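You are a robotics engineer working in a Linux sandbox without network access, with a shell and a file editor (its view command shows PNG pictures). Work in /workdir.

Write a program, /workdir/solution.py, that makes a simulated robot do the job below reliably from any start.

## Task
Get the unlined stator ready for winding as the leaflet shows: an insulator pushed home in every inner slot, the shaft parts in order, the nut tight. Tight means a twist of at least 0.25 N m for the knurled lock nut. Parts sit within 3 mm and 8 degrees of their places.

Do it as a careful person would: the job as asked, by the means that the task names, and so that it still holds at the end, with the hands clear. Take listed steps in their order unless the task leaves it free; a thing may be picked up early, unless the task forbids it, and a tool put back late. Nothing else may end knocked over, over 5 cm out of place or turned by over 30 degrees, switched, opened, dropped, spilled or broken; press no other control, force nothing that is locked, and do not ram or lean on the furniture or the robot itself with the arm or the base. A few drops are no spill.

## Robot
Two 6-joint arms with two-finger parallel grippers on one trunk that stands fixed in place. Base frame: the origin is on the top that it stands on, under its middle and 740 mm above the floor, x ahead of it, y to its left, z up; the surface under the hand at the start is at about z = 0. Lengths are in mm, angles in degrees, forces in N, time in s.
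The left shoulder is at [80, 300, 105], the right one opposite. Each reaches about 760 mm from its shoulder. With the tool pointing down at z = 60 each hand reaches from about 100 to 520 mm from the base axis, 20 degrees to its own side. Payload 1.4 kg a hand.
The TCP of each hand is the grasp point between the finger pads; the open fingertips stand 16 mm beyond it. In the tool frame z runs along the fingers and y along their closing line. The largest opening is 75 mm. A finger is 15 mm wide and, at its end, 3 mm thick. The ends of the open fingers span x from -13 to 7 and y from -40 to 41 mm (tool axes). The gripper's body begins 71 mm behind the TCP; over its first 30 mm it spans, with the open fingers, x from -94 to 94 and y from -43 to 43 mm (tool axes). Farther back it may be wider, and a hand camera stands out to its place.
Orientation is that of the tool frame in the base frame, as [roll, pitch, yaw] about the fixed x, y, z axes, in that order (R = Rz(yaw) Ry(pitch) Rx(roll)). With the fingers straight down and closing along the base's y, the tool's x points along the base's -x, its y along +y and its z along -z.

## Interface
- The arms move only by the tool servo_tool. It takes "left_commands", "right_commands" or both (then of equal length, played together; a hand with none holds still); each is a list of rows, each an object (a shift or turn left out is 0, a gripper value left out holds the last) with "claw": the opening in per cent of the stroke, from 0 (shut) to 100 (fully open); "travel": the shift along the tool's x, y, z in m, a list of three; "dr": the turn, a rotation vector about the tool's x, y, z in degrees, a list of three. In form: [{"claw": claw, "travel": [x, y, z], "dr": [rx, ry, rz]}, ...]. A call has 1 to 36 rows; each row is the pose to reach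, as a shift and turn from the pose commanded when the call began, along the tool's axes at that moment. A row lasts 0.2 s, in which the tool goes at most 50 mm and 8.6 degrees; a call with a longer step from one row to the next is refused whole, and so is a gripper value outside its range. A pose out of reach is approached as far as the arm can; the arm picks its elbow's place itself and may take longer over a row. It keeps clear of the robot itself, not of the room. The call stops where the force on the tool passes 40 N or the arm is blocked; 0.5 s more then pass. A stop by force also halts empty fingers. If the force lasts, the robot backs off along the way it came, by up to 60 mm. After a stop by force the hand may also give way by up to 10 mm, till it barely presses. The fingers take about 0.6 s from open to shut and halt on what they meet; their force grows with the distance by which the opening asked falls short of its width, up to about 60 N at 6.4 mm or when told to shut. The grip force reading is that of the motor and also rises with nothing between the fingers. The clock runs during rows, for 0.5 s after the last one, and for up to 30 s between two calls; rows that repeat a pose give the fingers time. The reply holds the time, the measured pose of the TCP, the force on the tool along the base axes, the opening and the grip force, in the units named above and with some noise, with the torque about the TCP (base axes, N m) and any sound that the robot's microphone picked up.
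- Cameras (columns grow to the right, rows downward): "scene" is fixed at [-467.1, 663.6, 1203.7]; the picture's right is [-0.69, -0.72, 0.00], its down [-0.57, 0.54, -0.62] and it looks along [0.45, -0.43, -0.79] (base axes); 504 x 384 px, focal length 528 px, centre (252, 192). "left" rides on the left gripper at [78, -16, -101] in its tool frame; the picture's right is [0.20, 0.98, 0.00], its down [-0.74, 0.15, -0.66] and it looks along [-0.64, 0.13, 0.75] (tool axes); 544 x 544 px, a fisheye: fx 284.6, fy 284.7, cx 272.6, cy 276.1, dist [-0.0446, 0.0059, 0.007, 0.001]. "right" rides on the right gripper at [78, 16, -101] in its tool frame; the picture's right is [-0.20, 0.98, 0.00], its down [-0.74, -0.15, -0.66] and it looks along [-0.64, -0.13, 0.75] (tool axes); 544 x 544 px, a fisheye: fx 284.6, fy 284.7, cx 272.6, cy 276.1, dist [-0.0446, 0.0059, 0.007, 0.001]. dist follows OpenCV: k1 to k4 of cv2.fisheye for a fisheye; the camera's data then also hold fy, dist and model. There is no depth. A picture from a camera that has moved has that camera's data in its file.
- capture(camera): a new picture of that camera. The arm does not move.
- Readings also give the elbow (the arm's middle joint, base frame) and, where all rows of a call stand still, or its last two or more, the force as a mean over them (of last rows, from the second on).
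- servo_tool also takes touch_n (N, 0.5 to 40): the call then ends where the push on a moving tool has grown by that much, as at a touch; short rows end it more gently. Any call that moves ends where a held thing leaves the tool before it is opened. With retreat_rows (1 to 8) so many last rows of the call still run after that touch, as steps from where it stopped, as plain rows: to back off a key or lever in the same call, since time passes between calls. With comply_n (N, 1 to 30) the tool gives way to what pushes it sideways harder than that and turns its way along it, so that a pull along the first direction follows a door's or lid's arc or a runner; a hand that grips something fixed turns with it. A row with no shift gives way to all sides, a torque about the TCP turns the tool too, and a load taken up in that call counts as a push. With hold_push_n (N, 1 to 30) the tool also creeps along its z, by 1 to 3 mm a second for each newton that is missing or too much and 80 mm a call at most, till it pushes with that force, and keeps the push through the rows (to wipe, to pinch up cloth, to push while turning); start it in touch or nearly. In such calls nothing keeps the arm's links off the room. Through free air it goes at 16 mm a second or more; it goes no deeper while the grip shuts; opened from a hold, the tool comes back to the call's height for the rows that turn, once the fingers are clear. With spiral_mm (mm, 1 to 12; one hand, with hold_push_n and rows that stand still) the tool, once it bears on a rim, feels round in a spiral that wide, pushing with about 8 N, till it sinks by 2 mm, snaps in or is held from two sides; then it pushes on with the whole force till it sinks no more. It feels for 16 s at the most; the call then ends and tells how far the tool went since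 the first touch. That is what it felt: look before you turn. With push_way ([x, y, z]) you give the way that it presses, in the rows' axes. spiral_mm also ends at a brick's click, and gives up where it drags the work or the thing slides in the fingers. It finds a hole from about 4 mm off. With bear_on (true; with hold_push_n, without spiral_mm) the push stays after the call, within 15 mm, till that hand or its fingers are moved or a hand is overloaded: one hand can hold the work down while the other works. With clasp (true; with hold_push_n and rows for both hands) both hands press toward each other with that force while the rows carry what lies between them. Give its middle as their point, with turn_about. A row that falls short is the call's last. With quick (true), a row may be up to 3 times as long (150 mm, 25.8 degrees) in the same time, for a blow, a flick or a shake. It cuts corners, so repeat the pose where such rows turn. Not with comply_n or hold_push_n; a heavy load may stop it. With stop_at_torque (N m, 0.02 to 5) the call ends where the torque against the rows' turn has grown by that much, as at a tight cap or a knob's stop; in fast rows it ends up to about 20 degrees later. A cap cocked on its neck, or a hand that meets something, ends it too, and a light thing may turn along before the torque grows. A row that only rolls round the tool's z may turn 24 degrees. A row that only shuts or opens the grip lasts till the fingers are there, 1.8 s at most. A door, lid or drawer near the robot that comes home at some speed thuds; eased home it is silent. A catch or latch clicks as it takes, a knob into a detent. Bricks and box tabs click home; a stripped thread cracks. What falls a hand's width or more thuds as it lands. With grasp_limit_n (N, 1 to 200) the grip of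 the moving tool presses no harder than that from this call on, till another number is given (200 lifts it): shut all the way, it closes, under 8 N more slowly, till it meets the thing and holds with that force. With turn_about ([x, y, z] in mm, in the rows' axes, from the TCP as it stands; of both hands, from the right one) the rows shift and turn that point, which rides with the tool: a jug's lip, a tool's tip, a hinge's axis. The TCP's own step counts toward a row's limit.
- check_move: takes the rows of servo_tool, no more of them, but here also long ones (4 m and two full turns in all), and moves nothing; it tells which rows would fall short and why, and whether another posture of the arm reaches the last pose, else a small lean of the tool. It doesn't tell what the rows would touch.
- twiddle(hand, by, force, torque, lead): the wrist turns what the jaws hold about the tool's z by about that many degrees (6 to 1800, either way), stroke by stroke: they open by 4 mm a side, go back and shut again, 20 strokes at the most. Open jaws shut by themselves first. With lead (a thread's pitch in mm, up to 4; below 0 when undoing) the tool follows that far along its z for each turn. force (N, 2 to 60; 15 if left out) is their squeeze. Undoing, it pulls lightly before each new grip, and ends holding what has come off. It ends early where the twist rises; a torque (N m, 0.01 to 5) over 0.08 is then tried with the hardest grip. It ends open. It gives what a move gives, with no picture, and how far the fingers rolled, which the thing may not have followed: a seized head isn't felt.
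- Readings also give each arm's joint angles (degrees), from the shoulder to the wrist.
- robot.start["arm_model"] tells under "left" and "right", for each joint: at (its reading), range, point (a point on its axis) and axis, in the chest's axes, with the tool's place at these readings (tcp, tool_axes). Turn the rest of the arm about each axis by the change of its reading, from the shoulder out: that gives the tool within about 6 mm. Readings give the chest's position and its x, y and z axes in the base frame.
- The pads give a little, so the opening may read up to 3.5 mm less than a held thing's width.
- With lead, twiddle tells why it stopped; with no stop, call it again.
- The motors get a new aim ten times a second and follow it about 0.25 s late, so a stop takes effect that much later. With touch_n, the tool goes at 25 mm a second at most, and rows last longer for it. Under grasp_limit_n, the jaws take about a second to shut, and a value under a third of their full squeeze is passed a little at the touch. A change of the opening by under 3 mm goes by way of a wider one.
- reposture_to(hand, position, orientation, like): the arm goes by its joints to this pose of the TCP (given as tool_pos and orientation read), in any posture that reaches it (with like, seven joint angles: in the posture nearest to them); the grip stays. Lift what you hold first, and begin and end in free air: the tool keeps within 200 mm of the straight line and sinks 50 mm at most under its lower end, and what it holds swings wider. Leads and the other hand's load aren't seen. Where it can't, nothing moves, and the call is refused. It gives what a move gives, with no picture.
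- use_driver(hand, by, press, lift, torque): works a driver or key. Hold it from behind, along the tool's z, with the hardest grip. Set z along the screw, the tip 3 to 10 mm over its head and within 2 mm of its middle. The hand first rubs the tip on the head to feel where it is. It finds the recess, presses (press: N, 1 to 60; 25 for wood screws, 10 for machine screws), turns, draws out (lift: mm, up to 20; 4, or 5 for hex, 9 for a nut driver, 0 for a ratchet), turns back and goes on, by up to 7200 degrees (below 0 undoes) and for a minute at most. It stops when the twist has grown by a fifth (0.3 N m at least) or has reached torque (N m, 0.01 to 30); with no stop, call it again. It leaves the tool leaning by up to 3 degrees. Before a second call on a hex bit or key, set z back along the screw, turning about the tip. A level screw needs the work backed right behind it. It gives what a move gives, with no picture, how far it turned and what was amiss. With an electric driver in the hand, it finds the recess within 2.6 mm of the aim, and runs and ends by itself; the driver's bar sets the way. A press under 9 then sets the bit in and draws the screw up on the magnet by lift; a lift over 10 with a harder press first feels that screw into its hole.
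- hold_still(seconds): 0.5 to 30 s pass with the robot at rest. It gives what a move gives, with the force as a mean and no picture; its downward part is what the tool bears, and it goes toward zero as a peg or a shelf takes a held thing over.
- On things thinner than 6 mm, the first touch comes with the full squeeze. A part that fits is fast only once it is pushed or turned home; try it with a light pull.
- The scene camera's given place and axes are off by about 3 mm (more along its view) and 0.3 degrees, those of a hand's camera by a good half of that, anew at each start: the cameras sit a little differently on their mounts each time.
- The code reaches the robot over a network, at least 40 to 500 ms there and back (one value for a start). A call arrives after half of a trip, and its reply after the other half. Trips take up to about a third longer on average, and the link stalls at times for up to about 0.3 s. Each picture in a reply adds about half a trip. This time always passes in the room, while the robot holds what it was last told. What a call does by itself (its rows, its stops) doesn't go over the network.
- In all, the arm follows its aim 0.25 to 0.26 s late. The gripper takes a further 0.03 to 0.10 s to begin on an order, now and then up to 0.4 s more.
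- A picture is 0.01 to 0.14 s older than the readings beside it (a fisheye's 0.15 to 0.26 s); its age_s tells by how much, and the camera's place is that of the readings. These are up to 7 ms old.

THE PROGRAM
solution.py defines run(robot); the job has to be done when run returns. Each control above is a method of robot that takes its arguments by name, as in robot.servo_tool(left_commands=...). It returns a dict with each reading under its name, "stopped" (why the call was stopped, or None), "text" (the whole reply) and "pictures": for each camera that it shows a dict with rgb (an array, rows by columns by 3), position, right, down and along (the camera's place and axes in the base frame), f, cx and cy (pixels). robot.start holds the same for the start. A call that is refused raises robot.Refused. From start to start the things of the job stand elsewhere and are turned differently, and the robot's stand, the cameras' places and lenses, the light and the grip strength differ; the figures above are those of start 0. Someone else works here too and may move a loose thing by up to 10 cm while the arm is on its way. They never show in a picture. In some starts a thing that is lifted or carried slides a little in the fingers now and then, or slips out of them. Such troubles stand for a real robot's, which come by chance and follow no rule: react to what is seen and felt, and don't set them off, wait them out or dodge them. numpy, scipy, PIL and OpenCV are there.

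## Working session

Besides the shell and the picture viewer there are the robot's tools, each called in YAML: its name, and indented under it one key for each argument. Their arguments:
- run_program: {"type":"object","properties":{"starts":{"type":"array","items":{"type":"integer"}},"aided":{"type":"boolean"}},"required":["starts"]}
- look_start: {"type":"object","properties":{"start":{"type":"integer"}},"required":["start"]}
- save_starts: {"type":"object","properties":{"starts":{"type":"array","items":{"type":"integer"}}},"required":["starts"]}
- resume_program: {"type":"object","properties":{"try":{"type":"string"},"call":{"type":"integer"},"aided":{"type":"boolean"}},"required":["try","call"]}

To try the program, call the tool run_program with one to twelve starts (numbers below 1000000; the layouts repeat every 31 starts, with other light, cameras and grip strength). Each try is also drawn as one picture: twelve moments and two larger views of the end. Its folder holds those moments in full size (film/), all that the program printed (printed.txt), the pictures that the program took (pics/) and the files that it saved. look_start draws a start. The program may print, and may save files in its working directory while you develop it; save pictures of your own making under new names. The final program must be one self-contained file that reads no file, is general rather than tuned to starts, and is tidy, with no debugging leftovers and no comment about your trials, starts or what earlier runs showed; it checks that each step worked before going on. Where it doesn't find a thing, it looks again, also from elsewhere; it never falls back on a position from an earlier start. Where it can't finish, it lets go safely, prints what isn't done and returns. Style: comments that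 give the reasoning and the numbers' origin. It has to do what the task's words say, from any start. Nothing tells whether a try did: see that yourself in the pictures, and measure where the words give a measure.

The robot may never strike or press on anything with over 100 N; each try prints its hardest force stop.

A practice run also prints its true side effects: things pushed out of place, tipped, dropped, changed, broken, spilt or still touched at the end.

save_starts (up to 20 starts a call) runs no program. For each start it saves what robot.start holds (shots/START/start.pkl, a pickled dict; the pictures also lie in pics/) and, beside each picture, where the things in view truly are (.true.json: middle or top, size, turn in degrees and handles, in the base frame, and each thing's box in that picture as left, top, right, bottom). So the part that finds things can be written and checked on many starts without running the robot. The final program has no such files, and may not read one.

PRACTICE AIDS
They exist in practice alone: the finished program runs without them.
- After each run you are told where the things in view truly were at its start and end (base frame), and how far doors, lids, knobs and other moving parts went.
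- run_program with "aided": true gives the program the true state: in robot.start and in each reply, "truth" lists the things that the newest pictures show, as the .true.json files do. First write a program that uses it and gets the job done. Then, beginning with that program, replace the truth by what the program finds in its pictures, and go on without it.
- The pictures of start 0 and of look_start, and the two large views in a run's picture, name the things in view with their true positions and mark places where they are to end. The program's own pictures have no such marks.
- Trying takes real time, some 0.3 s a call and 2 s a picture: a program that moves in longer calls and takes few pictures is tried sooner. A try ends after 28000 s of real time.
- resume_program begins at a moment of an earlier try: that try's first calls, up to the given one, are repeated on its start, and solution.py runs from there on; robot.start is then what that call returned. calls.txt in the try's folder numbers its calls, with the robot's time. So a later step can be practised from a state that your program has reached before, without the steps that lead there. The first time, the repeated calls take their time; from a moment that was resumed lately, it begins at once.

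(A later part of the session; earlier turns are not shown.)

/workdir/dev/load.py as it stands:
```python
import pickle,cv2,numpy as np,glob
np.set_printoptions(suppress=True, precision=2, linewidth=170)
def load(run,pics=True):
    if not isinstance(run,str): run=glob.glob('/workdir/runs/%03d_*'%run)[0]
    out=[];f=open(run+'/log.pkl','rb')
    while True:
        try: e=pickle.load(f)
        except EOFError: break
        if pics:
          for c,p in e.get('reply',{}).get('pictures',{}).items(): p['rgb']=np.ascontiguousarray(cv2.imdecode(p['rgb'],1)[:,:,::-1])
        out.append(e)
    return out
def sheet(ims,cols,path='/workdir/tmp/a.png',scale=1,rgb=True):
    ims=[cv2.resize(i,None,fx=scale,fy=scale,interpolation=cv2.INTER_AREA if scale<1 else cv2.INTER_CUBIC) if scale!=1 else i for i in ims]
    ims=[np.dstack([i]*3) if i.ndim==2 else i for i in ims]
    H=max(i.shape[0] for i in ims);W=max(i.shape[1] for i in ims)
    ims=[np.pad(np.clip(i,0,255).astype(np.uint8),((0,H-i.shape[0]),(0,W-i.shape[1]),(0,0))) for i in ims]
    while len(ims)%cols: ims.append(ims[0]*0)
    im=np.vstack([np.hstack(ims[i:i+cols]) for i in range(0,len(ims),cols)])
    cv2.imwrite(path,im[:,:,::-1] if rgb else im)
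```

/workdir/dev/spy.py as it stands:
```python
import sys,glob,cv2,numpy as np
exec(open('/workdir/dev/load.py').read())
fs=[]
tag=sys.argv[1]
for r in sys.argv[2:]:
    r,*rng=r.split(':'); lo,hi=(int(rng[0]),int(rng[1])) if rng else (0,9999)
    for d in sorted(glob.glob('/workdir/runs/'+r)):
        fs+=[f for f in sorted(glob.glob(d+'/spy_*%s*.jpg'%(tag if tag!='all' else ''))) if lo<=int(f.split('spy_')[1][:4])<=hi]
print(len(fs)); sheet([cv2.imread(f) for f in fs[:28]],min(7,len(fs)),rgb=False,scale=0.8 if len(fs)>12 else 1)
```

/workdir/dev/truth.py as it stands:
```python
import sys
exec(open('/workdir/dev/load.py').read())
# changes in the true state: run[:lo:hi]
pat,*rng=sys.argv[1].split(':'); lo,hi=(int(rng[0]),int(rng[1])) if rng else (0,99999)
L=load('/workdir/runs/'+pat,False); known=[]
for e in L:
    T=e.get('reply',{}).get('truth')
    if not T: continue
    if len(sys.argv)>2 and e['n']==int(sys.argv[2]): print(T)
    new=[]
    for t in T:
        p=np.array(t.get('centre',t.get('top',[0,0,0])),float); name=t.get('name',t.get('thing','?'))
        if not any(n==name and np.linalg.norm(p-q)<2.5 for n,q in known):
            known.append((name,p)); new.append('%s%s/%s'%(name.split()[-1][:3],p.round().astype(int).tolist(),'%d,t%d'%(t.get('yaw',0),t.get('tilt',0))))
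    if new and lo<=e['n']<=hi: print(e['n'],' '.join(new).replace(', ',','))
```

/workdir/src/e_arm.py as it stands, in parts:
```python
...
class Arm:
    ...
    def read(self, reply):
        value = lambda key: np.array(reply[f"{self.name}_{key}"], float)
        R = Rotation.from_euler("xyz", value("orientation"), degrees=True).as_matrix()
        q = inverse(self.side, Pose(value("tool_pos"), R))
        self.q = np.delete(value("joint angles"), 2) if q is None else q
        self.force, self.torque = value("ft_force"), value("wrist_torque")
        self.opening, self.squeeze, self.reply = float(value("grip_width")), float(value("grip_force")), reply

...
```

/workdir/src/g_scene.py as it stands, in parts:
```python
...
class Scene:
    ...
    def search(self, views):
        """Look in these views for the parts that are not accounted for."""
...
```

View /workdir/tmp/a.png

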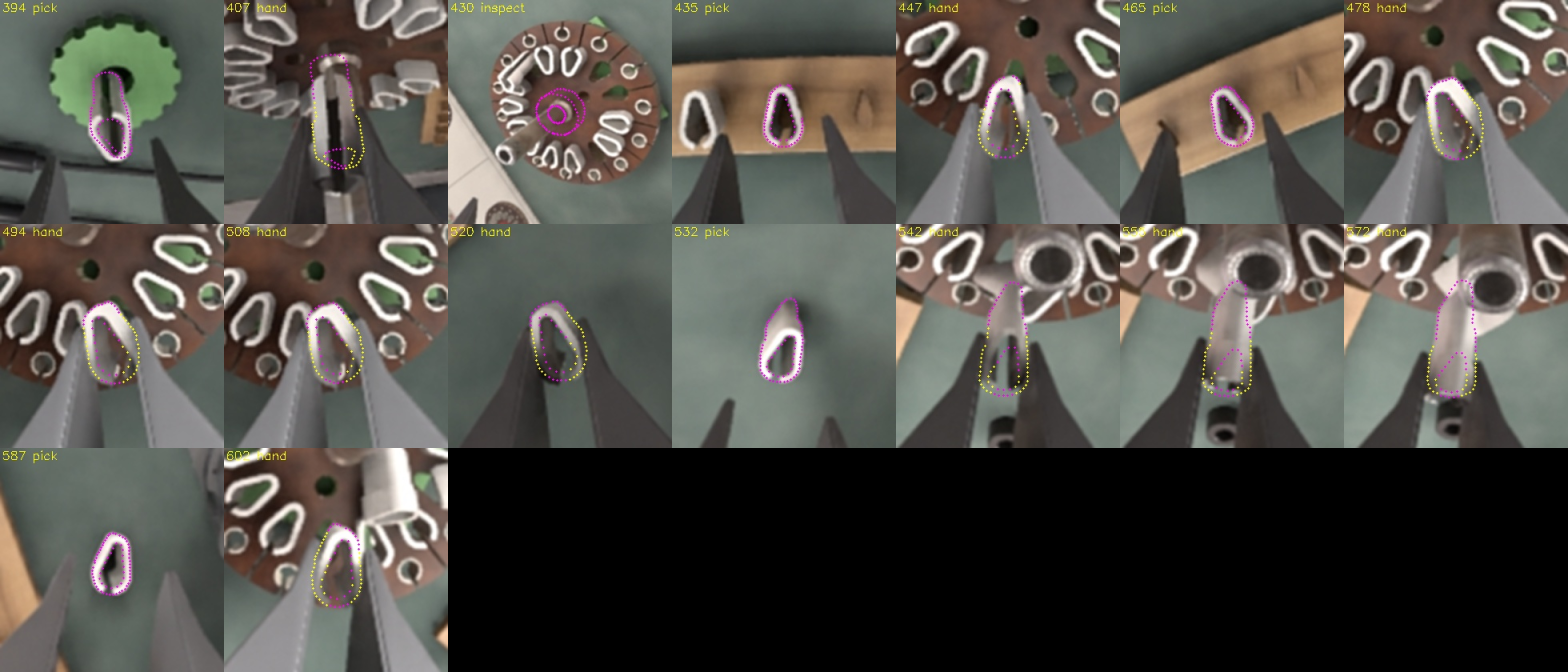

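```bash
cd /workdir; export OMP_NUM_THREADS=1; python3 dev/truth.py 027_start56:470:580 | cut -c1-250; sed -n 235,264p runs/027_start56/printed.txt | cut -c1-200; python3 - <<'E'
exec(open('/workdir/dev/load.py').read())
L=load('/workdir/runs/027_start56',False)
for e in L:
    if 'reply' in e and (494<=e['n']<=503) and 'left_ft_force' in e['reply']:
        r=e['reply']; T=r.get('truth') or []
        print(e['n'],e['call'],len(e['args'].get('left_commands',[])),r['time'],r['left_tool_pos'],r['left_orientation'],r['left_ft_force'],r['left_grip_width'],r['left_grip_force'], np.delete(r['left_joint angles'],2), r['stopped'], [ (k,r[k]) for k in r if 'sound' in k])
        if e['n']==500: print(r['text'])
L=load('/workdir/runs/027_start40',False)
for e in L:
    if 'reply' in e and e['reply'].get('stopped'): print(e['n'],e['reply']['text'][:900])
E
python3 dev/steps.py 027_start40 | cut -c1-300 | grep '!'
```

```text
480 ins[408,390,37]/126,t0
482 ins[372,24,44]/149,t0
485 ins[371,23,24]/149,t3
486 ins[371,26,23]/149,t3
487 ins[372,25,16]/149,t3
498 ins[371,26,35]/154,t0
500 ins[311,424,95]/-119,t86
STEP n=490 t=721 insulator [373.6  24.3  16. ] up left yaw 70 lean 33 -> 7
    493 match 0.88
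    493 close look True [-0.4 -0.   0.   0.   0.   0.4]
    495 settle 1.94 [ 0.2  0.1  0.2 -0.2 -0.1  0.2] [-0.2 -0.1  0.3 -0.2 -0.  -0.1]
    496 settle 0.92 [-0.  -0.  -0.2  0.3  0.   0. ] [-0.1 -0.1  0.4 -0.4 -0.1  0.1]
    497 width 22.0 22.85
the left arm stopped: stopped in row 19 (left hand): the held thing left the tool; the commanded pose is now the measured one
    500 MISHAP the left arm stopped: stopped in row 19 (left hand): the held thing left the tool; the commanded pose is now the measured one
    511 inspect 3 [[-0.4 -0.   3.6]
 [-0.5 -0.6  3.5]
 [-0.5 -0.3  3.6]]
    511 cuffs [[ 7.   3.2  4.4  8.1  7.7  9.2  9.2  1.   8.9  8.6  8.7  8.1  7.3  8.2]
 [ 0.5 -1.   0.   0.   0.  -1.   0.5  7.5 -0.5  0.  -1.   0.5  0.  -0.5]]
    529 inspect 3 [[ 0.2 -0.2 -0.1]
 [ 0.1 -0.  -0. ]
 [-0.2  0.1  0.1]]
    529 cuffs [[ 6.6  3.2  4.3  8.   7.7  9.1  9.2  1.1  8.9  8.6  8.6  7.9  7.   8.3]
 [ 0.5 -0.5  0.   0.  -1.   0.5  0.5  7.5 -0.5  0.  -0.5  0.   0.  -0.5]]
no insulator is to be seen
    572 MISHAP no insulator is to be seen
    581 inspect 3 [[ 0.2 -0.2 -0.1]
 [ 0.1 -0.2  0. ]
 [-0.1  0.1  0. ]]
    581 cuffs [[ 6.8  3.1  4.5  8.   7.3  9.2  9.2  1.   8.9  8.6  8.5  8.   7.1  8.1]
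 [ 0.5 -0.5 -0.5  0.  -0.5  0.5  0.5 15.5 -0.5  0.  -0.5 -0.5  0.  -0.5]]
no insulator is within reach
    667 MISHAP no insulator is within reach
no insulator is within reach
    710 MISHAP no insulator is within reach
END ['line 1 of the slots', 'push the insulators home', 'put on the red hub guard', 'put on the brass spacer', 'put on the green index plate', 'put on the black collar', 'put on the lock nut', 'tighte
495 servo_tool 10 728.7 [371.8, 23.8, 39.7] [-178.8, -31.2, 39.0] [-1.4, 0.2, 2.1] 37.3 0.1 [ 58.6  38.9  82.9  64.2 120.7 -80.4] None []
496 servo_tool 10 731.4 [370.6, 22.9, 37.4] [-179.0, -31.1, 39.1] [-1.0, 1.5, 1.4] 37.3 0.1 [ 58.8  38.9  83.3  63.7 120.6 -80.2] None []
497 servo_tool 1 732.5 [370.2, 22.9, 37.3] [-179.1, -31.1, 39.2] [1.2, -1.5, 0.3] 22.0 22.0 [ 58.8  38.9  83.4  63.6 120.6 -80.1] None []
498 servo_tool 5 734.1 [370.0, 25.0, 56.4] [-178.7, -31.1, 39.0] [0.1, 0.3, -2.2] 22.0 21.4 [ 58.7  37.4  81.3  67.4 120.6 -80.2] None []
500 servo_tool 25 738.9 [296.9, 318.6, 260.4] [155.8, -40.8, 85.1] [2.1, -0.5, 0.8] 2.4 0.1 [ 34.3 -17.6 106.8  85.5 136.1 -72. ] stopped in row 19 (left hand): the held thing left the tool; the commanded pose is now the measured one []
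time: 738.9
left_tool_pos: [296.9, 318.6, 260.4]
left_orientation: [155.8, -40.8, 85.1]
left_ft_force: [2.1, -0.5, 0.8]
left_wrist_torque: [-0.01, -0.05, 0.03]
left_grip_width: 2.4
left_grip_force: 0.1
left_joint angles: [34.3, -17.6, 0.0, 106.8, 85.5, 136.1, -72.0]
left_elbow: [10.6, 330.5, 356.7]
right_tool_pos: [175.7, -501.4, 222.0]
right_orientation: [179.6, 18.4, 120.0]
right_ft_force: [0.9, 1.5, -1.7]
right_wrist_torque: [-0.03, -0.01, -0.03]
right_grip_width: 75.0
right_grip_force: 0.0
right_joint angles: [-60.4, -11.6, 0.0, 91.9, 81.3, 89.5, -0.4]
right_elbow: [46.2, -270.0, 365.2]
left joints allow a turn about the tool's z of: [40.0, -210.0]
chest position: [-0.1, -0.0, 104.8]
chest axes: [[1.0, 0.0001, 0.0], [-0.0001, 1.0, 0.0], [0.0, 0.0, 1.0]]
heard: thud
stopped in row 19 (left hand): the held thing left the tool; the commanded pose is now the measured one
501 servo_tool 1 739.8 [296.9, 318.9, 260.2] [155.7, -40.7, 85.4] [-0.1, -0.9, 1.5] 0.0 39.7 [ 34.2 -17.6 106.8  85.5 136.1 -71.8] None []
502 servo_tool 1 741.1 [296.9, 318.9, 260.2] [155.8, -40.7, 85.4] [0.3, 2.3, -0.4] 4.2 0.1 [ 34.2 -17.5 106.8  85.5 136.1 -71.8] None []
531 time: 761.5
left_tool_pos: [351.2, 354.3, 193.1]
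left_orientation: [-175.4, 4.8, -120.5]
left_ft_force: [-0.5, 0.0, -1.9]
left_wrist_torque: [0.09, -0.04, 0.08]
left_grip_width: 1.0
left_grip_force: 0.2
left_joint angles: [-16.4, 7.9, 0.0, 79.9, 85.5, 89.9, 42.9]
left_elbow: [116.1, 314.7, 367.5]
right_tool_pos: [185.1, -511.7, 218.4]
right_orientation: [178.1, 20.6, 117.8]
right_ft_force: [-0.1, 0.4, -0.4]
right_wrist_torque: [0.02, 0.02, 0.0]
right_grip_width: 75.1
right_grip_force: 0.0
right_joint angles: [-60.6, -11.2, 0.0, 92.9, 77.7, 88.7, 1.5]
right_elbow: [42.9, -273.5, 362.9]
left joints allow a turn about the tool's z of: [170.0, -70.0]
chest position: [-0.0, -0.0, 105.1]
chest axes: [[1.0, 0.0, 0.0], [0.0, 1.0, 0.0], [0.0, 0.0, 1.0]]
heard: thud
stopped in row 35 (left hand): the held thing left the tool; the commanded pose is now the measured one
659 time: 961.2
left_tool_pos: [242.2, 196.8, 153.6]
left_orientation: [176.6, -34.2, -81.9]
left_ft_force: [1.6, 1.3, 0.8]
left_mean force: [0.55, 1.72, 2.61]
left_wrist_torque: [-0.03, 0.03, 0.0]
left_grip_width: 8.1
left_grip_force: 0.1
left_joint angles: [-8.7, -20.0, 0.0, 126.7, 77.8, 55.9, 86.9]
left_elbow: [-11.4, 290.2, 354.8]
right_tool_pos: [185.3, -511.6, 218.4]
right_orientation: [178.1, 20.6, 117.8]
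right_ft_force: [-0.4, -0.6, 0.0]
right_mean force: [-0.09, 0.01, -0.2]
right_wrist_torque: [-0.01, -0.02, 0.02]
right_grip_width: 75.1
right_grip_force: 0.1
right_joint angles: [-60.5, -11.2, 0.0, 92.9, 77.7, 88.7, 1.6]
right_elbow: [42.9, -273.5, 362.9]
left joints allow a turn about the tool's z of: [230.0, -30.0]
chest position: [-0.0, -0.0, 105.1]
chest axes: [[1.0, 0.0, 0.0], [0.0, 1.0, 0.0], [0.0, 0.0, 1.0]]
heard: thud
stopped in row 4 (left hand): the held thing left the too
747 time: 1106.2
left_tool_pos: [231.8, 152.0, 91.0]
left_orientation: [-171.1, -31.1, 4.5]
left_ft_force: [-1.3, 1.4, 1.1]
left_wrist_torque: [0.12, -0.14, -0.14]
left_grip_width: 46.7
left_grip_force: 0.1
left_joint angles: [74.3, -14.3, 0.0, 136.1, 61.7, 122.0, -97.8]
left_elbow: [49.6, 344.0, 359.6]
right_tool_pos: [185.2, -511.7, 218.4]
right_orientation: [178.1, 20.6, 117.8]
right_ft_force: [0.3, 0.2, 0.4]
right_wrist_torque: [0.04, 0.02, 0.01]
right_grip_width: 75.1
right_grip_force: 0.1
right_joint angles: [-60.5, -11.2, 0.0, 92.9, 77.7, 88.7, 1.6]
right_elbow: [42.9, -273.5, 362.9]
left joints allow a turn about the tool's z of: [10.0, -230.0]
chest position: [-0.0, -0.0, 105.1]
chest axes: [[1.0, 0.0, 0.0], [0.0, 1.0, 0.0], [0.0, 0.0, 1.0]]
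stops so far: 1, the hardest at 42 N
stopped in row 5 (left hand): the force on the tool passed its limit at 42 N (the readings are from after 
197 t266 ins [185,411,16] L y0 l24>8 m87 !left arm would come too ne!
379 t530 ins [370,-178,16] R y180 l34>9 m75 w-0.9 h67(-0.3,0.7,-0.0|2) u-2.3 wig2.8 wig2.7 !ins didn't go into slot 9! h69(-1.1,0.8,-0.0|3) u-2.1 wig2.8 wig2.5 !ins didn't go into slot 9! h71(-0.9,0.5,0.3|3) u-2.3 wig2.9 wig10.3 P-0.9
522 t740 ins [274,-94,6] LY L y-105 l86>bench[373, 526]L m73 w-2.3 !left arm stopped: stopped ! found
584 t845 ins [52,560,16] L y70 l33>5 m88 w-0.8 h89(-0.7,-0.4,-0.1|-1) u-3.4 wig3.3 wig3.1 !ins didn't go into slot 5! h89(-0.9,-0.6,-0.1|-1) u-3.3 wig3.4 wig3.2 !ins didn't go into slot 5! h88(-1.1,-0.8,-0.1|-2) u-3.5 wig3.2 wig3.3 !ins didn't go into slot 5! h64(-1.0,-0.7,-0.1|-2) put[-1.0, 0.1, -1
647 t941 ins [363,540,16] L y-69 l33>6 m86 w-1.2 !left arm stopped: stopped ! INSP found
740 t1088 ins [216,135,6] LY L y34 l87>bench[238, -121]L m48 !left arm stopped: stopped !
```

```bash
cd /workdir; export OMP_NUM_THREADS=1; python3 dev/steps.py 027_start40:500:860 | cut -c1-200;  grep -n -A14 "STEP n=740" runs/027_start40/printed.txt | cut -c1-250; python3 dev/truth.py 027_start40:520:800 | cut -c1-200; python3 - <<'E'
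exec(open('/workdir/dev/load.py').read())
import re
for run in sorted(glob.glob('/workdir/runs/0[12]*')):
  try: L=load(run,False)
  except Exception: continue
  n=sum(1 for e in L if e['call']=='servo_tool' and e['args'].get('grasp_limit_n'))
  ev=[(e['n'],re.search(r'row \d+',e['reply']['stopped'])[0],len(list(e['args'].values())[0]), 'thud' in e['reply']['text']) for e in L if 'reply' in e and e['reply'].get('stopped') and 'left the tool' in e['reply']['stopped']]
  if n>5: print(run[-14:],n,ev)
E
```

```text
== 027_start40
522 t740 ins [274,-94,6] LY L y-105 l86>bench[373, 526]L m73 w-2.3 !left arm stopped: stopped ! found
542 t774 ins [420,216,6] LY L y74 l61>bench[214, -126]L m76 w-1.0 h57(-0.4,-0.4,0.4|-3) put[-0.4, 0.6, -0.7]
563 t809 ins [224,-111,6] LY L y74 l44>bench[50, 564] m62 w-1.0 h93(-0.4,-0.6,1.4|-2) put[-0.2, -0.0, 2.9]
584 t845 ins [52,560,16] L y70 l33>5 m88 w-0.8 h89(-0.7,-0.4,-0.1|-1) u-3.4 wig3.3 wig3.1 !ins didn't go into slot 5! h89(-0.9,-0.6,-0.1|-1) u-3.3 wig3.4 wig3.2 !ins didn't go into slot 5! h88(-1.1,-0
647 t941 ins [363,540,16] L y-69 l33>6 m86 w-1.2 !left arm stopped: stopped ! INSP found
679 t991 ins [291,310,6] LY L y22 l87>bench[230, -128]L m73 w-1.1 h43(0.2,0.9,-0.0|-2) put[-0.7, -0.7, -0.3]
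696 t1024 ins [223,-113,6] LY L y74 l44>bench[400, 110] m71 w-1.1 h93(-0.2,1.0,0.1|0) put[-0.6, 0.6, 0.5]
714 t1049 ins [403,109,16] L y-69 l33>6 m87 w-0.8 h84(-0.4,1.3,-0.2|2) u-3.2 wig7.9 P-1.3
740 t1088 ins [216,135,6] LY L y34 l87>bench[238, -121]L m48 !left arm stopped: stopped !
748 t1108 ins [214,136,6] LY R y34 l87>bench[215, -126]L m77 w-0.9 h74(-1.5,0.7,-0.5|0) put[1.1, -0.6, -1.8]
774 t1162 ins [225,-113,6] LY L y-74 l44>bench[54, 556] m77 w-0.8 h72(-0.5,1.3,1.1|5) put[0.2, 0.2, 1.8]
798 t1204 ins [52,560,16] L y70 l24>5 m89 w-0.5 h75(-0.2,1.6,0.6|-0) u-3.8 P-1.0 INSP
832 t1253 gua [324,359,6] L y0 l28>None m90 w-3.1 h83(-0.2,-0.3,0.5|1) u-7.8
857 t1292 spa [142,516,17] L y0 l28>None m89 w-0.6 h86(0.3,0.2,0.1|-1) u-8.1
357:STEP n=740 t=1088 insulator [215.5 135.2   5.9] lying left yaw 34 lean 87 -> ('bench', array([ 237.9, -121.1,    6. ]), 'lying')
358-    745 match 0.48
359-    745 close look True [-1.4  1.2 -0.   0.   0.   0. ]
360-the left arm stopped: stopped in row 5 (left hand): the force on the tool passed its limit at 42 N (the readings are from after the stop); the commanded pose is now the measured one
361-    747 MISHAP the left arm stopped: stopped in row 5 (left hand): the force on the tool passed its limit at 42 N (the readings are from after the stop); the commanded pose is now the measured one
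362-STEP n=748 t=1108 insulator [214.1 136.4   5.9] lying right yaw 34 lean 87 -> ('bench', array([ 214.9, -125.9,    6. ]), 'lying')
363-    755 match 0.77
364-    755 close look True [0.8 2.  0.  0.  0.  0.4]
365-    757 settle 5.15 [-0.8  0.7 -1.4  0.9 -0.6 -0.3] [-0.  -1.   0.5 -0.6 -0.   0.1]
366-    758 settle 2.83 [-0.3  0.7 -0.8  0.6 -0.2  0. ] [-0.5 -0.5 -0.4 -0.1 -0.4 -0.1]
367-    759 settle 0.75 [-0.1  0.2 -0.4  0.3  0.1 -0. ] [-0.7 -0.1 -0.9  0.3 -0.5 -0.1]
368-    761 width 31.9 32.8
369-    767 prior [-1.   0.7  0.   0.3  0.3 -0.1]
370-    767 in hand 0.74 [-1.5  0.7 -0.5  0.3  0.3  0.4]
371-    769 settle 2.85 [ 0.2  0.   0.5 -0.2 -0.3  0.4] [-0.7 -0.1 -0.9  0.4 -0.5 -0.1]
529 ins[274,-92,26]/-73,t86
531 ins[424,225,12]/167,t67
532 ins[419,217,6]/164,t86
554 ins[421,216,27]/163,t85
556 ins[220,-112,37]/159,t85
559 ins[223,-112,15]/159,t88
560 ins[222,-109,6]/159,t88
572 ins[221,-110,26]/160,t87
574 ins[242,520,183]/47,t40
576 ins[53,557,44]/120,t2
579 ins[55,557,20]/120,t4
581 ins[54,558,16]/120,t3
591 ins[52,558,39]/120,t1
593 ins[267,329,182]/-133,t33
595 ins[249,216,176]/141,t3
598 ins[248,217,131]/141,t0
601 ins[245,219,100]/141,t12
603 ins[249,216,94]/141,t3
605 ins[252,215,94]/141,t1
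607 ins[252,214,118]/141,t1
626 ins[247,219,133]/141,t2
637 ins[252,216,120]/141,t2
638 ins[363,541,50]/-150,t1
641 ins[362,540,30]/-151,t2
642 ins[362,538,27]/-151,t2
653 ins[360,537,16]/-152,t0
654 ins[361,539,36]/-152,t1
656 ins[241,196,176]/167,t3
659 ins[220,143,13]/165,t77
660 ins[216,137,6]/-170,t86
687 ins[293,312,30]/-25,t89
689 ins[222,-109,37]/-144,t88
704 ins[223,-113,6]/-143,t86
705 ins[223,-114,25]/-143,t86
707 ins[403,109,43]/150,t2
710 ins[403,109,23]/150,t2
711 ins[403,110,16]/150,t1
724 ins[402,110,36]/149,t0
726 ins[239,200,176]/168,t3
729 ins[236,199,129]/168,t0
732 ins[235,202,99]/168,t12
733 ins[240,200,92]/168,t2
734 ins[323,217,73]/34,t0 ins[247,164,73]/-144,t0 ins[282,145,73]/-93,t0 ins[241,203,87]/166,t1 ins[288,236,73]/87,t0
735 ins[241,203,83]/166,t2
736 ins[241,203,73]/164,t0
762 ins[204,130,27]/-169,t89
764 ins[222,-109,97]/-43,t86
766 ins[225,-111,39]/-50,t88
769 ins[226,-112,17]/-49,t88
788 ins[246,513,121]/-143,t32
790 ins[51,559,43]/-54,t1
793 ins[51,559,22]/-54,t4
uns/017_start0 7 []
uns/019_start0 16 [(292, 'row 20', 29, False)]
uns/024_start0 13 []
ns/024_start12 19 []
uns/024_start3 15 []
uns/024_start4 27 []
uns/024_start5 22 []
uns/024_start6 25 []
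uns/024_start8 15 []
ns/027_start32 37 []
ns/027_start38 43 []
ns/027_start40 48 [(531, 'row 35', 36, True), (659, 'row 4', 4, True)]
ns/027_start41 13 []
ns/027_start45 39 []
ns/027_start47 15 []
ns/027_start48 40 []
ns/027_start50 40 [(772, 'row 5', 5, False)]
ns/027_start52 21 []
ns/027_start53 15 []
ns/027_start56 16 [(500, 'row 19', 25, True)]
ns/027_start60 39 [(777, 'row 8', 18, False)]
```

```bash
cd /workdir; export OMP_NUM_THREADS=1; python3 - <<'E'
exec(open('/workdir/dev/load.py').read())
L=load('/workdir/runs/027_start40',False)
for e in L:
    if 'reply' in e and (740<=e['n']<=750):
        r=e['reply']
        if 'left_ft_force' in r: print(e['n'],e['call'],len(e['args'].get('left_commands',[])),r['time'],r['left_tool_pos'],r['left_orientation'],r['left_ft_force'],r['left_grip_width'], np.delete(r['left_joint angles'],2))
        else: print(e['n'],e['call'],r['text'][:100])
st=pickle.load(open('/workdir/runs/027_start40/state_740.pkl','rb')); print(st['stator'])
E
python3 dev/inhand.py '027*' | tail -12; cat tmp/p1.py tmp/p6.py tmp/sum1.py
```

```text
740 servo_tool 3 1088.0 [234.6, 201.3, 131.0] [177.3, -12.9, -87.7] [0.2, 0.0, -2.8] 7.4 [  5.9 -20.2 123.   78.   76.9  97.8]
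741 check_move left hand would fall short: row 30, 31, 32, 33, 34, 35, 36 (row 30: joint 4 at its end (1 is at the 
742 servo_tool 36 1101.1 [254.6, 215.6, 206.7] [158.6, -17.4, 50.0] [-0.6, -4.4, 3.6] 46.6 [ 51.  -31.4 116.4  76.1 110.1 -85.7]
743 check_move every row is in reach
744 servo_tool 14 1104.5 [226.7, 147.2, 87.1] [-175.0, -22.8, 7.8] [-8.9, -0.6, 22.4] 46.8 [  70.3  -15.7  133.8   62.2  113.3 -100.9]
745 capture taken
746 check_move every row is in reach
747 servo_tool 13 1106.2 [231.8, 152.0, 91.0] [-171.1, -31.1, 4.5] [-1.3, 1.4, 1.1] 46.7 [ 74.3 -14.3 136.1  61.7 122.  -97.8]
748 servo_tool 4 1107.6 [232.0, 146.2, 111.6] [-172.5, -30.4, 5.4] [-0.3, 0.4, -2.8] 46.7 [ 74.1 -15.2 131.4  66.2 121.1 -97.8]
749 check_move left hand would fall short: row 30 (row 30: joint 6 at its end (1 is at the shoulder); short by 9.0 
750 servo_tool 36 1121.0 [169.1, 491.1, 201.4] [-180.0, 10.7, -121.4] [-0.4, -4.1, -3.3] 46.7 [-60.2  -8.9  94.2  83.9  89.7  -1.6]
(array([284.08, 189.36,   0.  ]), array([[ 1., -0.,  0.],
       [ 0.,  1.,  0.],
       [ 0.,  0.,  1.]]))
('hand', 'flip') 29 [-0.8  0.2 -0.7  0.8] [1.6 1.1 0.6 4.1] [ 4.3  2.1  1.4 18.9]
('hand', 'side') 28 [-0.5 -0.4 -1.4 -0.3] [0.8 1.7 0.9 1.6] [2.5 5.  2.6 3.4]
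('hand', 'y0') 72 [ 0.4  0.5 -1.  -0.5] [0.9 0.9 0.7 2.3] [2.6 3.1 2.6 8.3]
('hand', 'y0neg') 59 [ 0.   0.3 -1.7  0.7] [0.7 1.3 0.8 2.6] [2.  3.8 3.5 6.2]
('pick', 'flip') 44 [-0.6  0.1 -0.  -4.2] [ 1.   0.8  0.  26.7] [  3.8   1.9   0.  178.7]
('pick', 'side') 29 [-0.4 -0.2 -0.   0. ] [0.9 1.3 0.  0.9] [2.  3.3 0.  1.8]
('pick', 'y0') 69 [-0.  -0.1 -0.  -0.7] [0.9 1.  0.  1.5] [2.7 2.4 0.  4.2]
('pick', 'y0neg') 58 [-0.8 -0.4 -0.  -3. ] [ 0.9  1.   0.  23.2] [  3.9   2.8   0.  177.5]
('prior', 'flip') 29 [-0.8  0.1 -0.7  0.8] [1.5 1.1 0.6 4.1] [ 3.5  2.4  1.6 18.9]
('prior', 'side') 28 [ 0.  -0.7 -1.4 -0.3] [0.8 1.9 0.9 1.6] [1.5 4.2 2.6 3.4]
('prior', 'y0') 72 [ 0.4  0.3 -0.7 -0.5] [1.3 0.9 0.6 2.3] [3.6 2.7 1.9 8.3]
('prior', 'y0neg') 59 [ 0.2  0.3 -1.5  0.7] [1.  1.3 0.8 2.6] [3.2 3.8 3.4 6.2]
exec(open('dev/off.py').read())
def dry(arms,sc,verbose=True):
    pl=Planner(sc,arms);last=arms[0];t0=time.time();log=[]
    for a in arms: a.q=PARK.copy()
    for shape in [INSULATOR]+SHAFT_PARTS:
        for n in range(40):
            if not any(t.shape is shape for t in sc.things): break
            st=pl.next_step(shape,last)
            if st is None: log.append('STUCK %s %s'%(shape.name,[(t.middle.round(),t.upright) for t in sc.things if t.shape is shape]));sc.things=[t for t in sc.things if t.shape is not shape];break
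            a=last=st.arm;th=st.thing;cloud=sc.obstacles(th)
            c,tool=pl.on_bench((a,st.grasp),shape,th.pose,th.floor,cloud,3,2.5-pl.daring)
            a.opening=st.grasp.opening;up=overlook(a,tool,a.opening,cloud);r=route(a,up,sc.obstacles()) if up is not None else None
            flag=('' if r else ' NOROUTE1')+(' DARING' if pl.daring else '')
            a.q=a.reading_for(a.solve(tool.moved(pl.way_out(shape,th.pose,th.floor))));a.opening=st.grasp.width
            sc.things.remove(th)
            load=Solids([st.grasp.tool.into(block(*zip(shape.corners.min(0),shape.corners.max(0))))])
            if isinstance(st.target,Pose):
                g=raised(a,pl.on_bench((a,st.grasp),shape,st.target,0,cloud)[1],30);tg='bench(%d,%d,%s)'%(*st.target.p[:2],'up' if st.target.R[2,2]>.9 else 'lying')
            elif st.target is None:
                cs=pl.on_shaft(a,st.grasp.tool,shape,np.arange(14)*SLOT_STEP);k=min(cs,key=cs.get);g=a.solve(sc.stator*Pose(184*UP,rot_z(k))*st.grasp.tool);tg='shaft[%d]'%len(cs)
            else: g=a.solve(sc.slot(st.target).moved(HOVER*UP)*st.grasp.tool);tg='s%d'%st.target
            r=route(a,g,sc.obstacles(),load);flag+='' if r else ' NOROUTE2'
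            a.q=a.reading_for(g)
            if isinstance(st.target,Pose): th.pose,th.floor=st.target,0.0;sc.things.append(th)
            elif st.target is None: sc.stack.append(shape)
            else:
                sc.lined.add(st.target); pa,home=pl.push_hold(st.target,a)
                if pa is None: flag+=' NOPUSH'
                else:
                    ang=(sc.slot(st.target)*home).apart(a.tool)[1]
                    if pa is not a or ang>25: flag+=' push%s%d'%('' if pa is a else 'OTHER',ang)
            R=st.grasp.tool.R
            log.append('%s%s%d/%d>%s c%.1f%s'%(shape.name[0],a.name[0].upper(),heading(-R[:,0]),round(math.degrees(math.asin(R[2,0]*-1))),tg,c,flag))
    print('  %.0fs'%(time.time()-t0),len(log),' | '.join(log))
if __name__=='__main__':
  for run in RUNS[int(sys.argv[1])::2]:
    arms,stator,views,truth=rebuild(run);print(run[-7:]);dry(arms,scene_of(run,stator))
import sys
exec(open('tmp/p1.py').read().split("if __name__")[0])
def from_state(path):
    st=pickle.load(open(path,'rb')); arms=[]
    for n,v in st['arms'].items():
        a=Arm.__new__(Arm); a.name=n; a.side=1 if n=='left' else -1; a.model=ArmModel(a.side,v[0]); a.barred=[]; a.way=np.zeros(6); a.claw=0; a.opening=0; a.q=PARK.copy(); arms.append(a)
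    sc=Scene(Pose(*st['stator'])); sh=MAP.shape[:2]
    sc.things=[Thing(_ALL[i],Pose(*p),f) for i,p,f,n in st['things']]
    sc.lined,sc.stack,sc.racks,sc.boards=set(st['lined']),[_ALL[i] for i in st['stack']],[Pose(*r) for r in st['racks']],st['boards']
    sc.clear,sc.behind=(np.unpackbits(st[k])[:sh[0]*sh[1]].reshape(sh)>0 for k in ('clear','behind'))
    return arms,sc
def first_state(run): return min(glob.glob(run+'/state_*.pkl'),key=lambda f:int(f.split('_')[-1][:-4]))
if __name__=='__main__':
  runs=[r for r in sorted(glob.glob('runs/'+sys.argv[1])) if glob.glob(r+'/state_*')]
  for run in runs[int(sys.argv[2])::2]:
    print(run[-7:]); dry(*from_state(first_state(run)))
import sys,re
for l in sys.stdin:
    if l.startswith('  '):
        p=l.split('|'); print(p[0].split()[:2], 'relays',sum('bench' in x for x in p), 'turnpush',sum('push' in x for x in p), [x.strip()[:90] for x in p if re.search('STUCK|NOROUTE|DARING|NOPUSH|OTHER',x)])
    else: print(l.strip(),end=' ')
```

```bash
cd /workdir; export OMP_NUM_THREADS=1; python3 - <<'E'
exec(open('/workdir/dev/load.py').read())
for s in (32,38,40,45,48,50,60):
    L=load('/workdir/runs/027_start%d'%s,False); seen={}
    for e in L:
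        for t in e.get('reply',{}).get('truth') or []:
            if 'insul' not in t['name']: seen.setdefault(t['name'],[]).append((e['n'],t))
    print('==',s)
    for k,v in seen.items():
        if any(w in k for w in('plate','stator','nut','collar')):
            ch=[];last=None
            for n,t in v:
                key=(t.get('yaw'),)
                if key!=last and ('stator' in k or t['centre'][2]>100 and t['centre'][2]<150): ch.append((n,t['centre'][2],t.get('yaw')))
                last=key
            print('  ',k,v[-1][1] if s==32 else '', ch[-6:])
E
python3 dev/steps.py '027*' | grep -E "==|didn't go|too ne|no clear|jaws" | cut -c1-250
```

```text
== 32
   green index plate {'name': 'green index plate', 'centre': [285.0, 40.0, 129.0], 'size': [54.0, 53.0, 10.0], 'yaw': 127.0, 'tilt': 0, 'foot_top_z': [124.0, 134.0]} [(690, 129.0, 127.0)]
   black shaft collar {'name': 'black shaft collar', 'centre': [284.0, 40.0, 144.0], 'size': [30.0, 29.0, 20.0], 'yaw': 135.0, 'tilt': 0, 'foot_top_z': [134.0, 154.0]} [(702, 144.0, 135.0)]
== 38
   green index plate  []
   black shaft collar  []
   knurled lock nut  []
   unlined stator  [(50, 92.0, -90.0), (824, 92.0, -91.0)]
== 40
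   green index plate  []
== 45
   green index plate  []
   black shaft collar  []
== 48
   green index plate  [(672, 129.0, 155.0), (714, 129.0, 154.0), (715, 129.0, 155.0), (815, 129.0, 150.0)]
   black shaft collar  [(721, 144.0, 14.0), (815, 144.0, 9.0)]
   knurled lock nut  []
== 50
   green index plate  []
   black shaft collar  []
== 60
   green index plate  [(767, 129.0, 154.0)]
   black shaft collar  []
== 027_start32
335 t472 ins [208,-222,28] R y0 l12>6 m85 w-0.8 h70(0.0,0.1,-1.2|-1) u-2.4 wig2.7 wig2.8 !ins didn't go into slot 6! h73(0.2,-0.0,-1.2|-2) u-2.8 wig3.0 wig10.2 P-2.0
== 027_start38
== 027_start40
197 t266 ins [185,411,16] L y0 l24>8 m87 !left arm would come too ne!
379 t530 ins [370,-178,16] R y180 l34>9 m75 w-0.9 h67(-0.3,0.7,-0.0|2) u-2.3 wig2.8 wig2.7 !ins didn't go into slot 9! h69(-1.1,0.8,-0.0|3) u-2.1 wig2.8 wig2.5 !ins didn't go into slot 9! h71(-0.9,0.5,0.3|3) u-2.3 wig2.9 wig10.3 P-0.9
584 t845 ins [52,560,16] L y70 l33>5 m88 w-0.8 h89(-0.7,-0.4,-0.1|-1) u-3.4 wig3.3 wig3.1 !ins didn't go into slot 5! h89(-0.9,-0.6,-0.1|-1) u-3.3 wig3.4 wig3.2 !ins didn't go into slot 5! h88(-1.1,-0.8,-0.1|-2) u-3.5 wig3.2 wig3.3 !ins didn't go int
== 027_start41
== 027_start45
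349 t574 ins [202,-196,28] R y-13 l24>7 m87 w-0.4 h78(1.0,-0.1,-0.2|0) u-3.3 wig3.6 wig3.8 !ins didn't go into slot 7! h77(1.1,-0.1,-0.2|-0) u-3.4 wig3.9 wig11.0 P-1.8
== 027_start47
== 027_start48
459 t688 ins [392,295,26] L y-69 l24>11 m88 w-21.9 !jaws didn't close on ins!
478 t716 ins [391,295,26] L y-69 l33>11 m13 w-22.1 found !jaws didn't close on ins!
== 027_start50
303 t451 ins [174,304,16] L y-13 l5>1 m80 !left arm would come too ne!
378 t562 ins [237,-174,28] R y-13 l24>7 m87 w-0.5 h79(0.1,0.3,-1.0|-1) u-2.1 wig2.8 wig3.1 !ins didn't go into slot 7! h76(0.1,0.3,-1.0|-1) u-2.1 wig2.6 wig2.6 !ins didn't go into slot 7! h75(0.1,0.3,-1.0|-1) u-6.4 wig12.0 P-1.8
501 t773 ins [162,40,16] R y180 l10>bench[120, 112] m81 w-0.7 !right hand has no clear wa! h55(1.0,-0.1,-0.2|1) put[-0.2, -0.1, -0.4]
== 027_start52
218 t308 ins [172,386,16] L y-90 l33>5 m85 w-1.4 h89(-0.0,2.6,0.0|2) u-2.9 wig3.5 wig3.2 !ins didn't go into slot 5! h91(-0.0,3.4,0.1|4) u-3.3 wig3.2 wig3.1 !ins didn't go into slot 5! h91(0.3,3.3,0.1|3) u-5.7 P-2.3
660 t1003 col [145,-302,10] R y0 l33>None !right hand has no clear wa!
661 t1003 col [145,-302,10] R y0 l12>bench[144, -80] !right hand has no clear wa!
== 027_start53
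228 t306 ins [146,307,16] L y-13 l12>3 !left arm would come too ne!
460 t656 ins [169,-211,28] R y-13 l24>7 m87 w-0.7 h71(0.7,0.1,0.5|-0) u-3.5 wig3.7 wig3.4 !ins didn't go into slot 7! h66(0.6,0.2,0.5|0) u-3.2 wig3.6 wig3.4 !ins didn't go into slot 7! h67(0.4,0.3,0.4|-1) u-3.2 wig3.7 wig3.6 !ins didn't go into slot 
527 t761 ins [301,-41,16] L y0 l5>10 m78 w-0.7 h27(-2.0,0.4,-0.3|3) !something is in left hand'! h22(-4.5,1.0,-0.9|6) u-5.6 wig5.7 wig5.7 !ins didn't go into slot 10! h33(-10.3,0.9,-2.9|10) u-7.8 P0.5
== 027_start56
== 027_start60
363 t612 ins [225,-182,28] R y-13 l24>7 m83 w-0.3 h81(-0.7,0.1,0.8|-1) u-2.8 wig3.2 wig3.3 !ins didn't go into slot 7! h82(-0.6,0.1,0.8|-1) u-2.8 wig3.0 wig2.9 !ins didn't go into slot 7! h82(-0.8,0.2,0.8|-0) u-2.7 wig3.2 wig3.2 !ins didn't go into s
```

View /workdir/runs/027_start32/film.png

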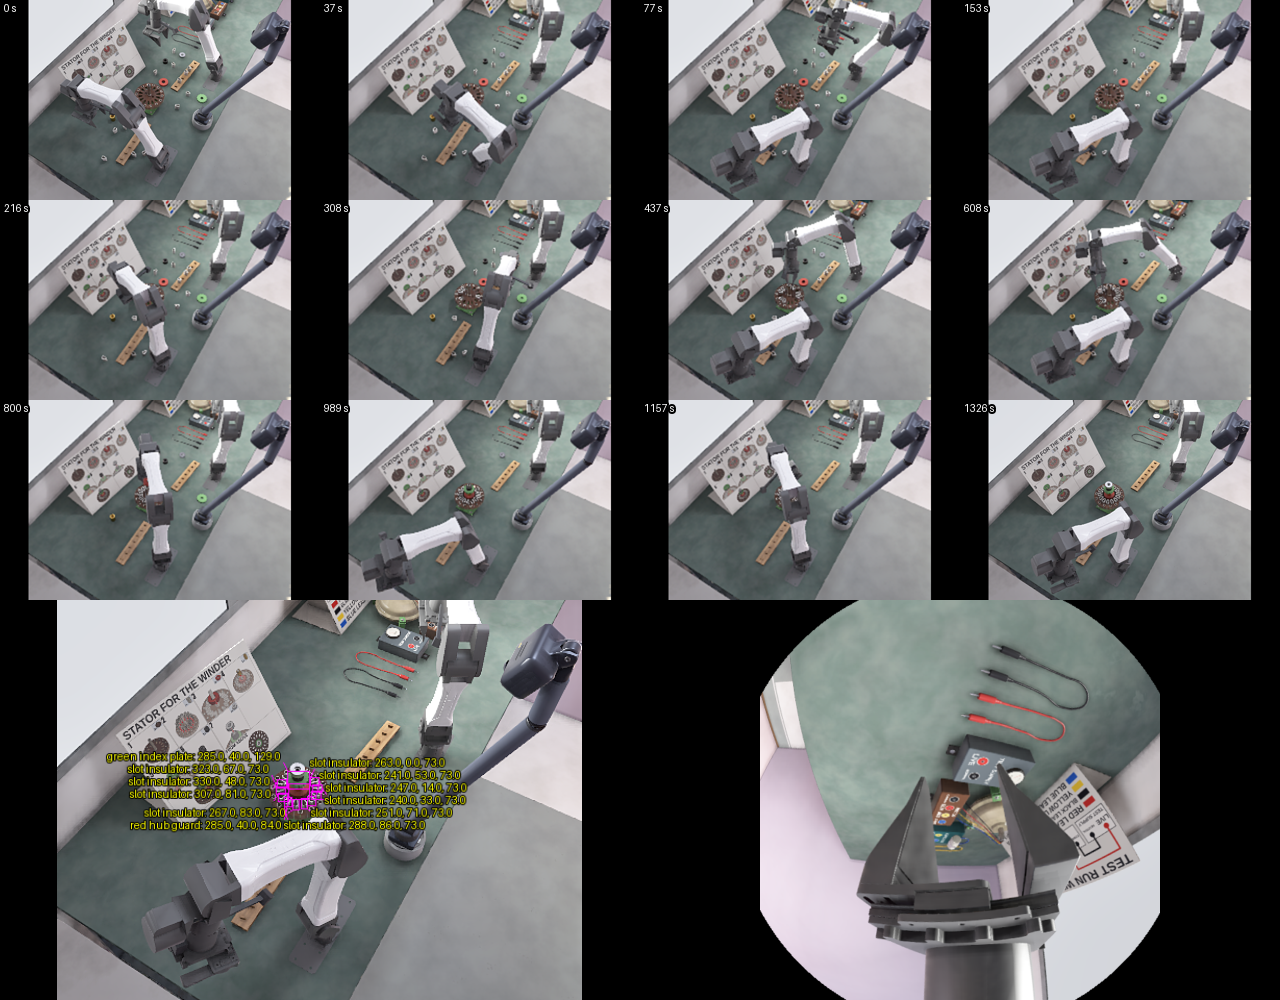

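```bash
cd /workdir; export OMP_NUM_THREADS=1; python3 dev/steps.py 027_start48:455:540 027_start41:280:2000 027_start47:300:2000 027_start52:600:2000 | cut -c1-200; python3 dev/truth.py 027_start48:440:520 | cut -c1-200; grep -A12 -E "STEP n=(459|478)" runs/027_start48/printed.txt | cut -c1-150;  python3 dev/spy.py pick '027_start48:459:520' '027_start41:200:900' '027_start47:300:900' '027_start52:600:900'
```

```text
== 027_start48
459 t688 ins [392,295,26] L y-69 l24>11 m88 w-21.9 !jaws didn't close on ins!
478 t716 ins [391,295,26] L y-69 l33>11 m13 w-22.1 found !jaws didn't close on ins!
498 t749 ins [431,334,6] LY L y-74 l111>bench[214, -30]L m71 w-3.7 h48(0.2,-0.5,-0.7|-1) put[0.1, 0.8, 0.5]
515 t783 ins [228,-39,6] LY R y-74 l44>bench[196, -88] m79 w-0.9 h84(-0.8,1.3,0.8|4) put[0.1, 0.5, 0.7]
537 t825 ins [192,-88,16] L y0 l0>11 m77 w-0.5 h53(0.2,0.9,-2.1|-1) u-6.6 P-1.3 INSP
== 027_start41
294 t449 ins [230,-438,16] R y-13 l24>7 m84 w-0.8 h73(-1.0,-0.0,-1.1|-0) u-5.6 P-1.8
317 t487 ins [364,-251,16] R y180 l34>8 m78 w-0.5 h69(-1.0,0.1,0.5|-0) u-4.3 wig9.3 P-1.9
346 t536 ins [346,118,28] R y180 l34>9 m82 w-0.4 h65(-1.5,0.3,-0.2|3) u-4.6 P-1.4
375 t583 ins [270,408,16] L y70 l24>4 m85 w-0.8 h63(-0.5,-1.0,-0.7|-1) u-7.6 P-2.2
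401 t626 ins [399,185,16] L y70 l33>13 m87 w-0.2 h91(-0.6,-1.6,-0.2|-2) u-9.4 P-2.9
429 t675 ins [183,-75,16] L y-167 l10>bench[136, -132] m76 w-0.6 h52(-0.7,-0.6,1.1|1) put[0.6, -0.1, 0.4]
446 t706 ins [133,-132,16] R y-69 l33>0 m87 w-1.1 h63(-0.7,1.1,1.1|2) u-9.9 P-1.2 !no ins is within reach!
END ['line 2 of the slots', 'push the insulators home', 'put on the red hub guard', 'put on the brass spacer', 'put on the green index plate', 'put on
== 027_start47
306 t448 ins [116,-223,16] R y167 l12>bench[104, -122] m78 !right arm would come too n!
311 t458 ins [128,-21,16] R y0 l18>bench[106, -120] m52 w-0.7 h71(1.1,-0.3,0.6|-3) put[-0.0, -0.3, 0.1]
327 t483 ins [108,-124,16] R y0 l5>1 m83 w-1.0 h68(0.9,0.1,-0.0|-2) u-6.7 P-2.3
349 t512 ins [110,178,6] LY R y-22 l87>bench[375, -339]L m91 !right arm stopped: right h!
356 t526 ins [331,-486,6] LY R y-74 l44>bench[268, -436] m63 w-1.1 h81(-0.9,0.8,-0.8|2) put[-1.6, 1.4, -2.4]
377 t561 ins [266,-431,16] R y0 l5>3 m71 w-1.0 h69(0.6,-0.1,-0.7|-2) u-4.2 P-2.5
403 t605 ins [116,-223,16] R y167 l24>bench[104, -122] m87 !right arm would come too n!
408 t612 ins [111,178,6] LY R y-22 l87>bench[374, -339]L m92 !right arm stopped: right h!
415 t624 ins [111,178,6] LY R y-22 l87>bench[374, -339]L m92 w-1.4 h54(0.8,-1.9,-0.1|1) put[-0.8, 1.0, 0.1]
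434 t657 ins [367,-323,6] LY R y-74 l44>bench[266, -432] m61 w-0.9 h88(-0.8,2.6,0.4|3) put[0.3, 0.0, -0.1]
453 t685 ins [264,-428,16] R y0 l5>4 m62 w-0.4 h77(1.0,-0.0,-0.8|-2) u-5.1 P-2.4
478 t725 ins [116,-223,16] R y180 l12>bench[368, -320] m77 !right arm would come too n!
483 t734 ins [116,-223,16] R y180 l24>bench[368, -320] m83 !right arm would come too n!
488 t740 ins [116,-223,16] R y135 l24>bench[372, -326] m84
491 t745 ins [116,-223,16] R y180 l0>bench[112, -126] !right arm would come too n!
493 t750 ins [116,-223,16] R y180 l0>bench[112, -126] !right arm stopped: right h!
496 t758 ins [116,-223,16] R y167 l33>bench[368, -320] m88 !right arm would come too n!
501 t766 ins [116,-223,16] R y167 l0>bench[112, -126]
503 t770 ins [116,-223,16] R y167 l0>bench[112, -126]
505 t774 ins [116,-223,16] R y180 l0>bench[112, -126]
506 t774 ins [116,-223,16] R y167 l0>bench[112, -126]
507 t774 ins [116,-223,16] R y135 l24>bench[372, -326] m88 !right arm would come too n!
CAP ['line 4 of the slots', 'push the insulators home', 'put on the red hub guard', 'put on the brass spacer', 'put on the green index plate', 'put on
== 027_start52
614 t937 spa [392,264,17] L y0 l28>None m86 w+0.0 h90(-0.2,0.2,-1.8|-1) u-2.4
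636 t970 pla [300,-278,5] R y0 l20>None m60 w-0.9 h53(0.5,0.3,1.1|0) u-8.4
658 t1001 col [145,-302,10] R y0 l33>None !right arm would come too n!
660 t1003 col [145,-302,10] R y0 l33>None !right hand has no clear wa!
660 t1003 col [145,-302,10] R y0 l33>None
660 t1003 col [145,-302,10] R y0 l12>bench[144, -80] !right arm would come too n!
661 t1003 col [145,-302,10] R y0 l12>bench[144, -80] !right hand has no clear wa!
661 t1003 col [145,-302,10] R y0 l12>bench[144, -80] !no black collar is within !
END ['put on the black collar', 'put on the lock nut', 'tighten the nut'] 1375.7 cpu 86 04:53:13
444 ins[298,158,37]/74,t0
446 ins[250,283,173]/-167,t9
449 ins[243,281,128]/-168,t1
452 ins[239,279,99]/-166,t11
453 ins[240,280,90]/-167,t1
454 ins[240,280,87]/-167,t1
455 ins[240,280,73]/-168,t0
465 ins[400,317,27]/-32,t47
466 ins[431,335,6]/-141,t86
506 ins[430,332,27]/-139,t89
508 ins[230,-43,35]/-140,t89
511 ins[228,-41,13]/-140,t88
512 ins[229,-40,6]/-140,t87
STEP n=459 t=688 insulator [392. 295.  26.] up left yaw -69 lean 24 -> 11
    462 match 0.88
    462 close look True [-1.4 -0.3  0.   0.   0.   2.4]
    464 settle 0.57 [ 0.  -0.   0.1 -0.   0.  -0. ] [-0.   0.1  0.  -0.3  0.2  0.2]
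    466 width 1.0 22.85
the jaws didn't close on the insulator
    477 MISHAP the jaws didn't close on the insulator
STEP n=478 t=716 insulator [390.7 294.8  26. ] up left yaw -69 lean 33 -> 11
    481 match 0.13
    481 close look False [0. 0. 0. 0. 0. 0.]
    483 settle 2.52 [-0.1 -0.5  0.9 -0.4 -0.2 -0.1] [-0.   0.1  0.  -0.3  0.2  0.2]
    484 settle 1.38 [ 0.1  0.4 -0.7  0.4  0.1 -0.1] [-0.  -0.2  0.6 -0.5  0.   0.2]
    486 width 0.8 22.85
    497 found insulator [431.4 334.    5.9] 0.06 0.0 0.89
the jaws didn't close on the insulator
    497 MISHAP the jaws didn't close on the insulator
STEP n=498 t=749 insulator [431.4 334.    5.9] lying left yaw -74 lean 111 -> ('bench', array([214.4, -30.4,   6. ]), 'lying')
    501 match 0.71
    501 close look True [-0.1  0.8  0.  -0.  -0.   0.4]
    503 settle 1.94 [-0.  -0.1 -0.3  0.3 -0.1 -0.2] [-0.  -0.1  0.4 -0.4  0.   0.1]
32
```

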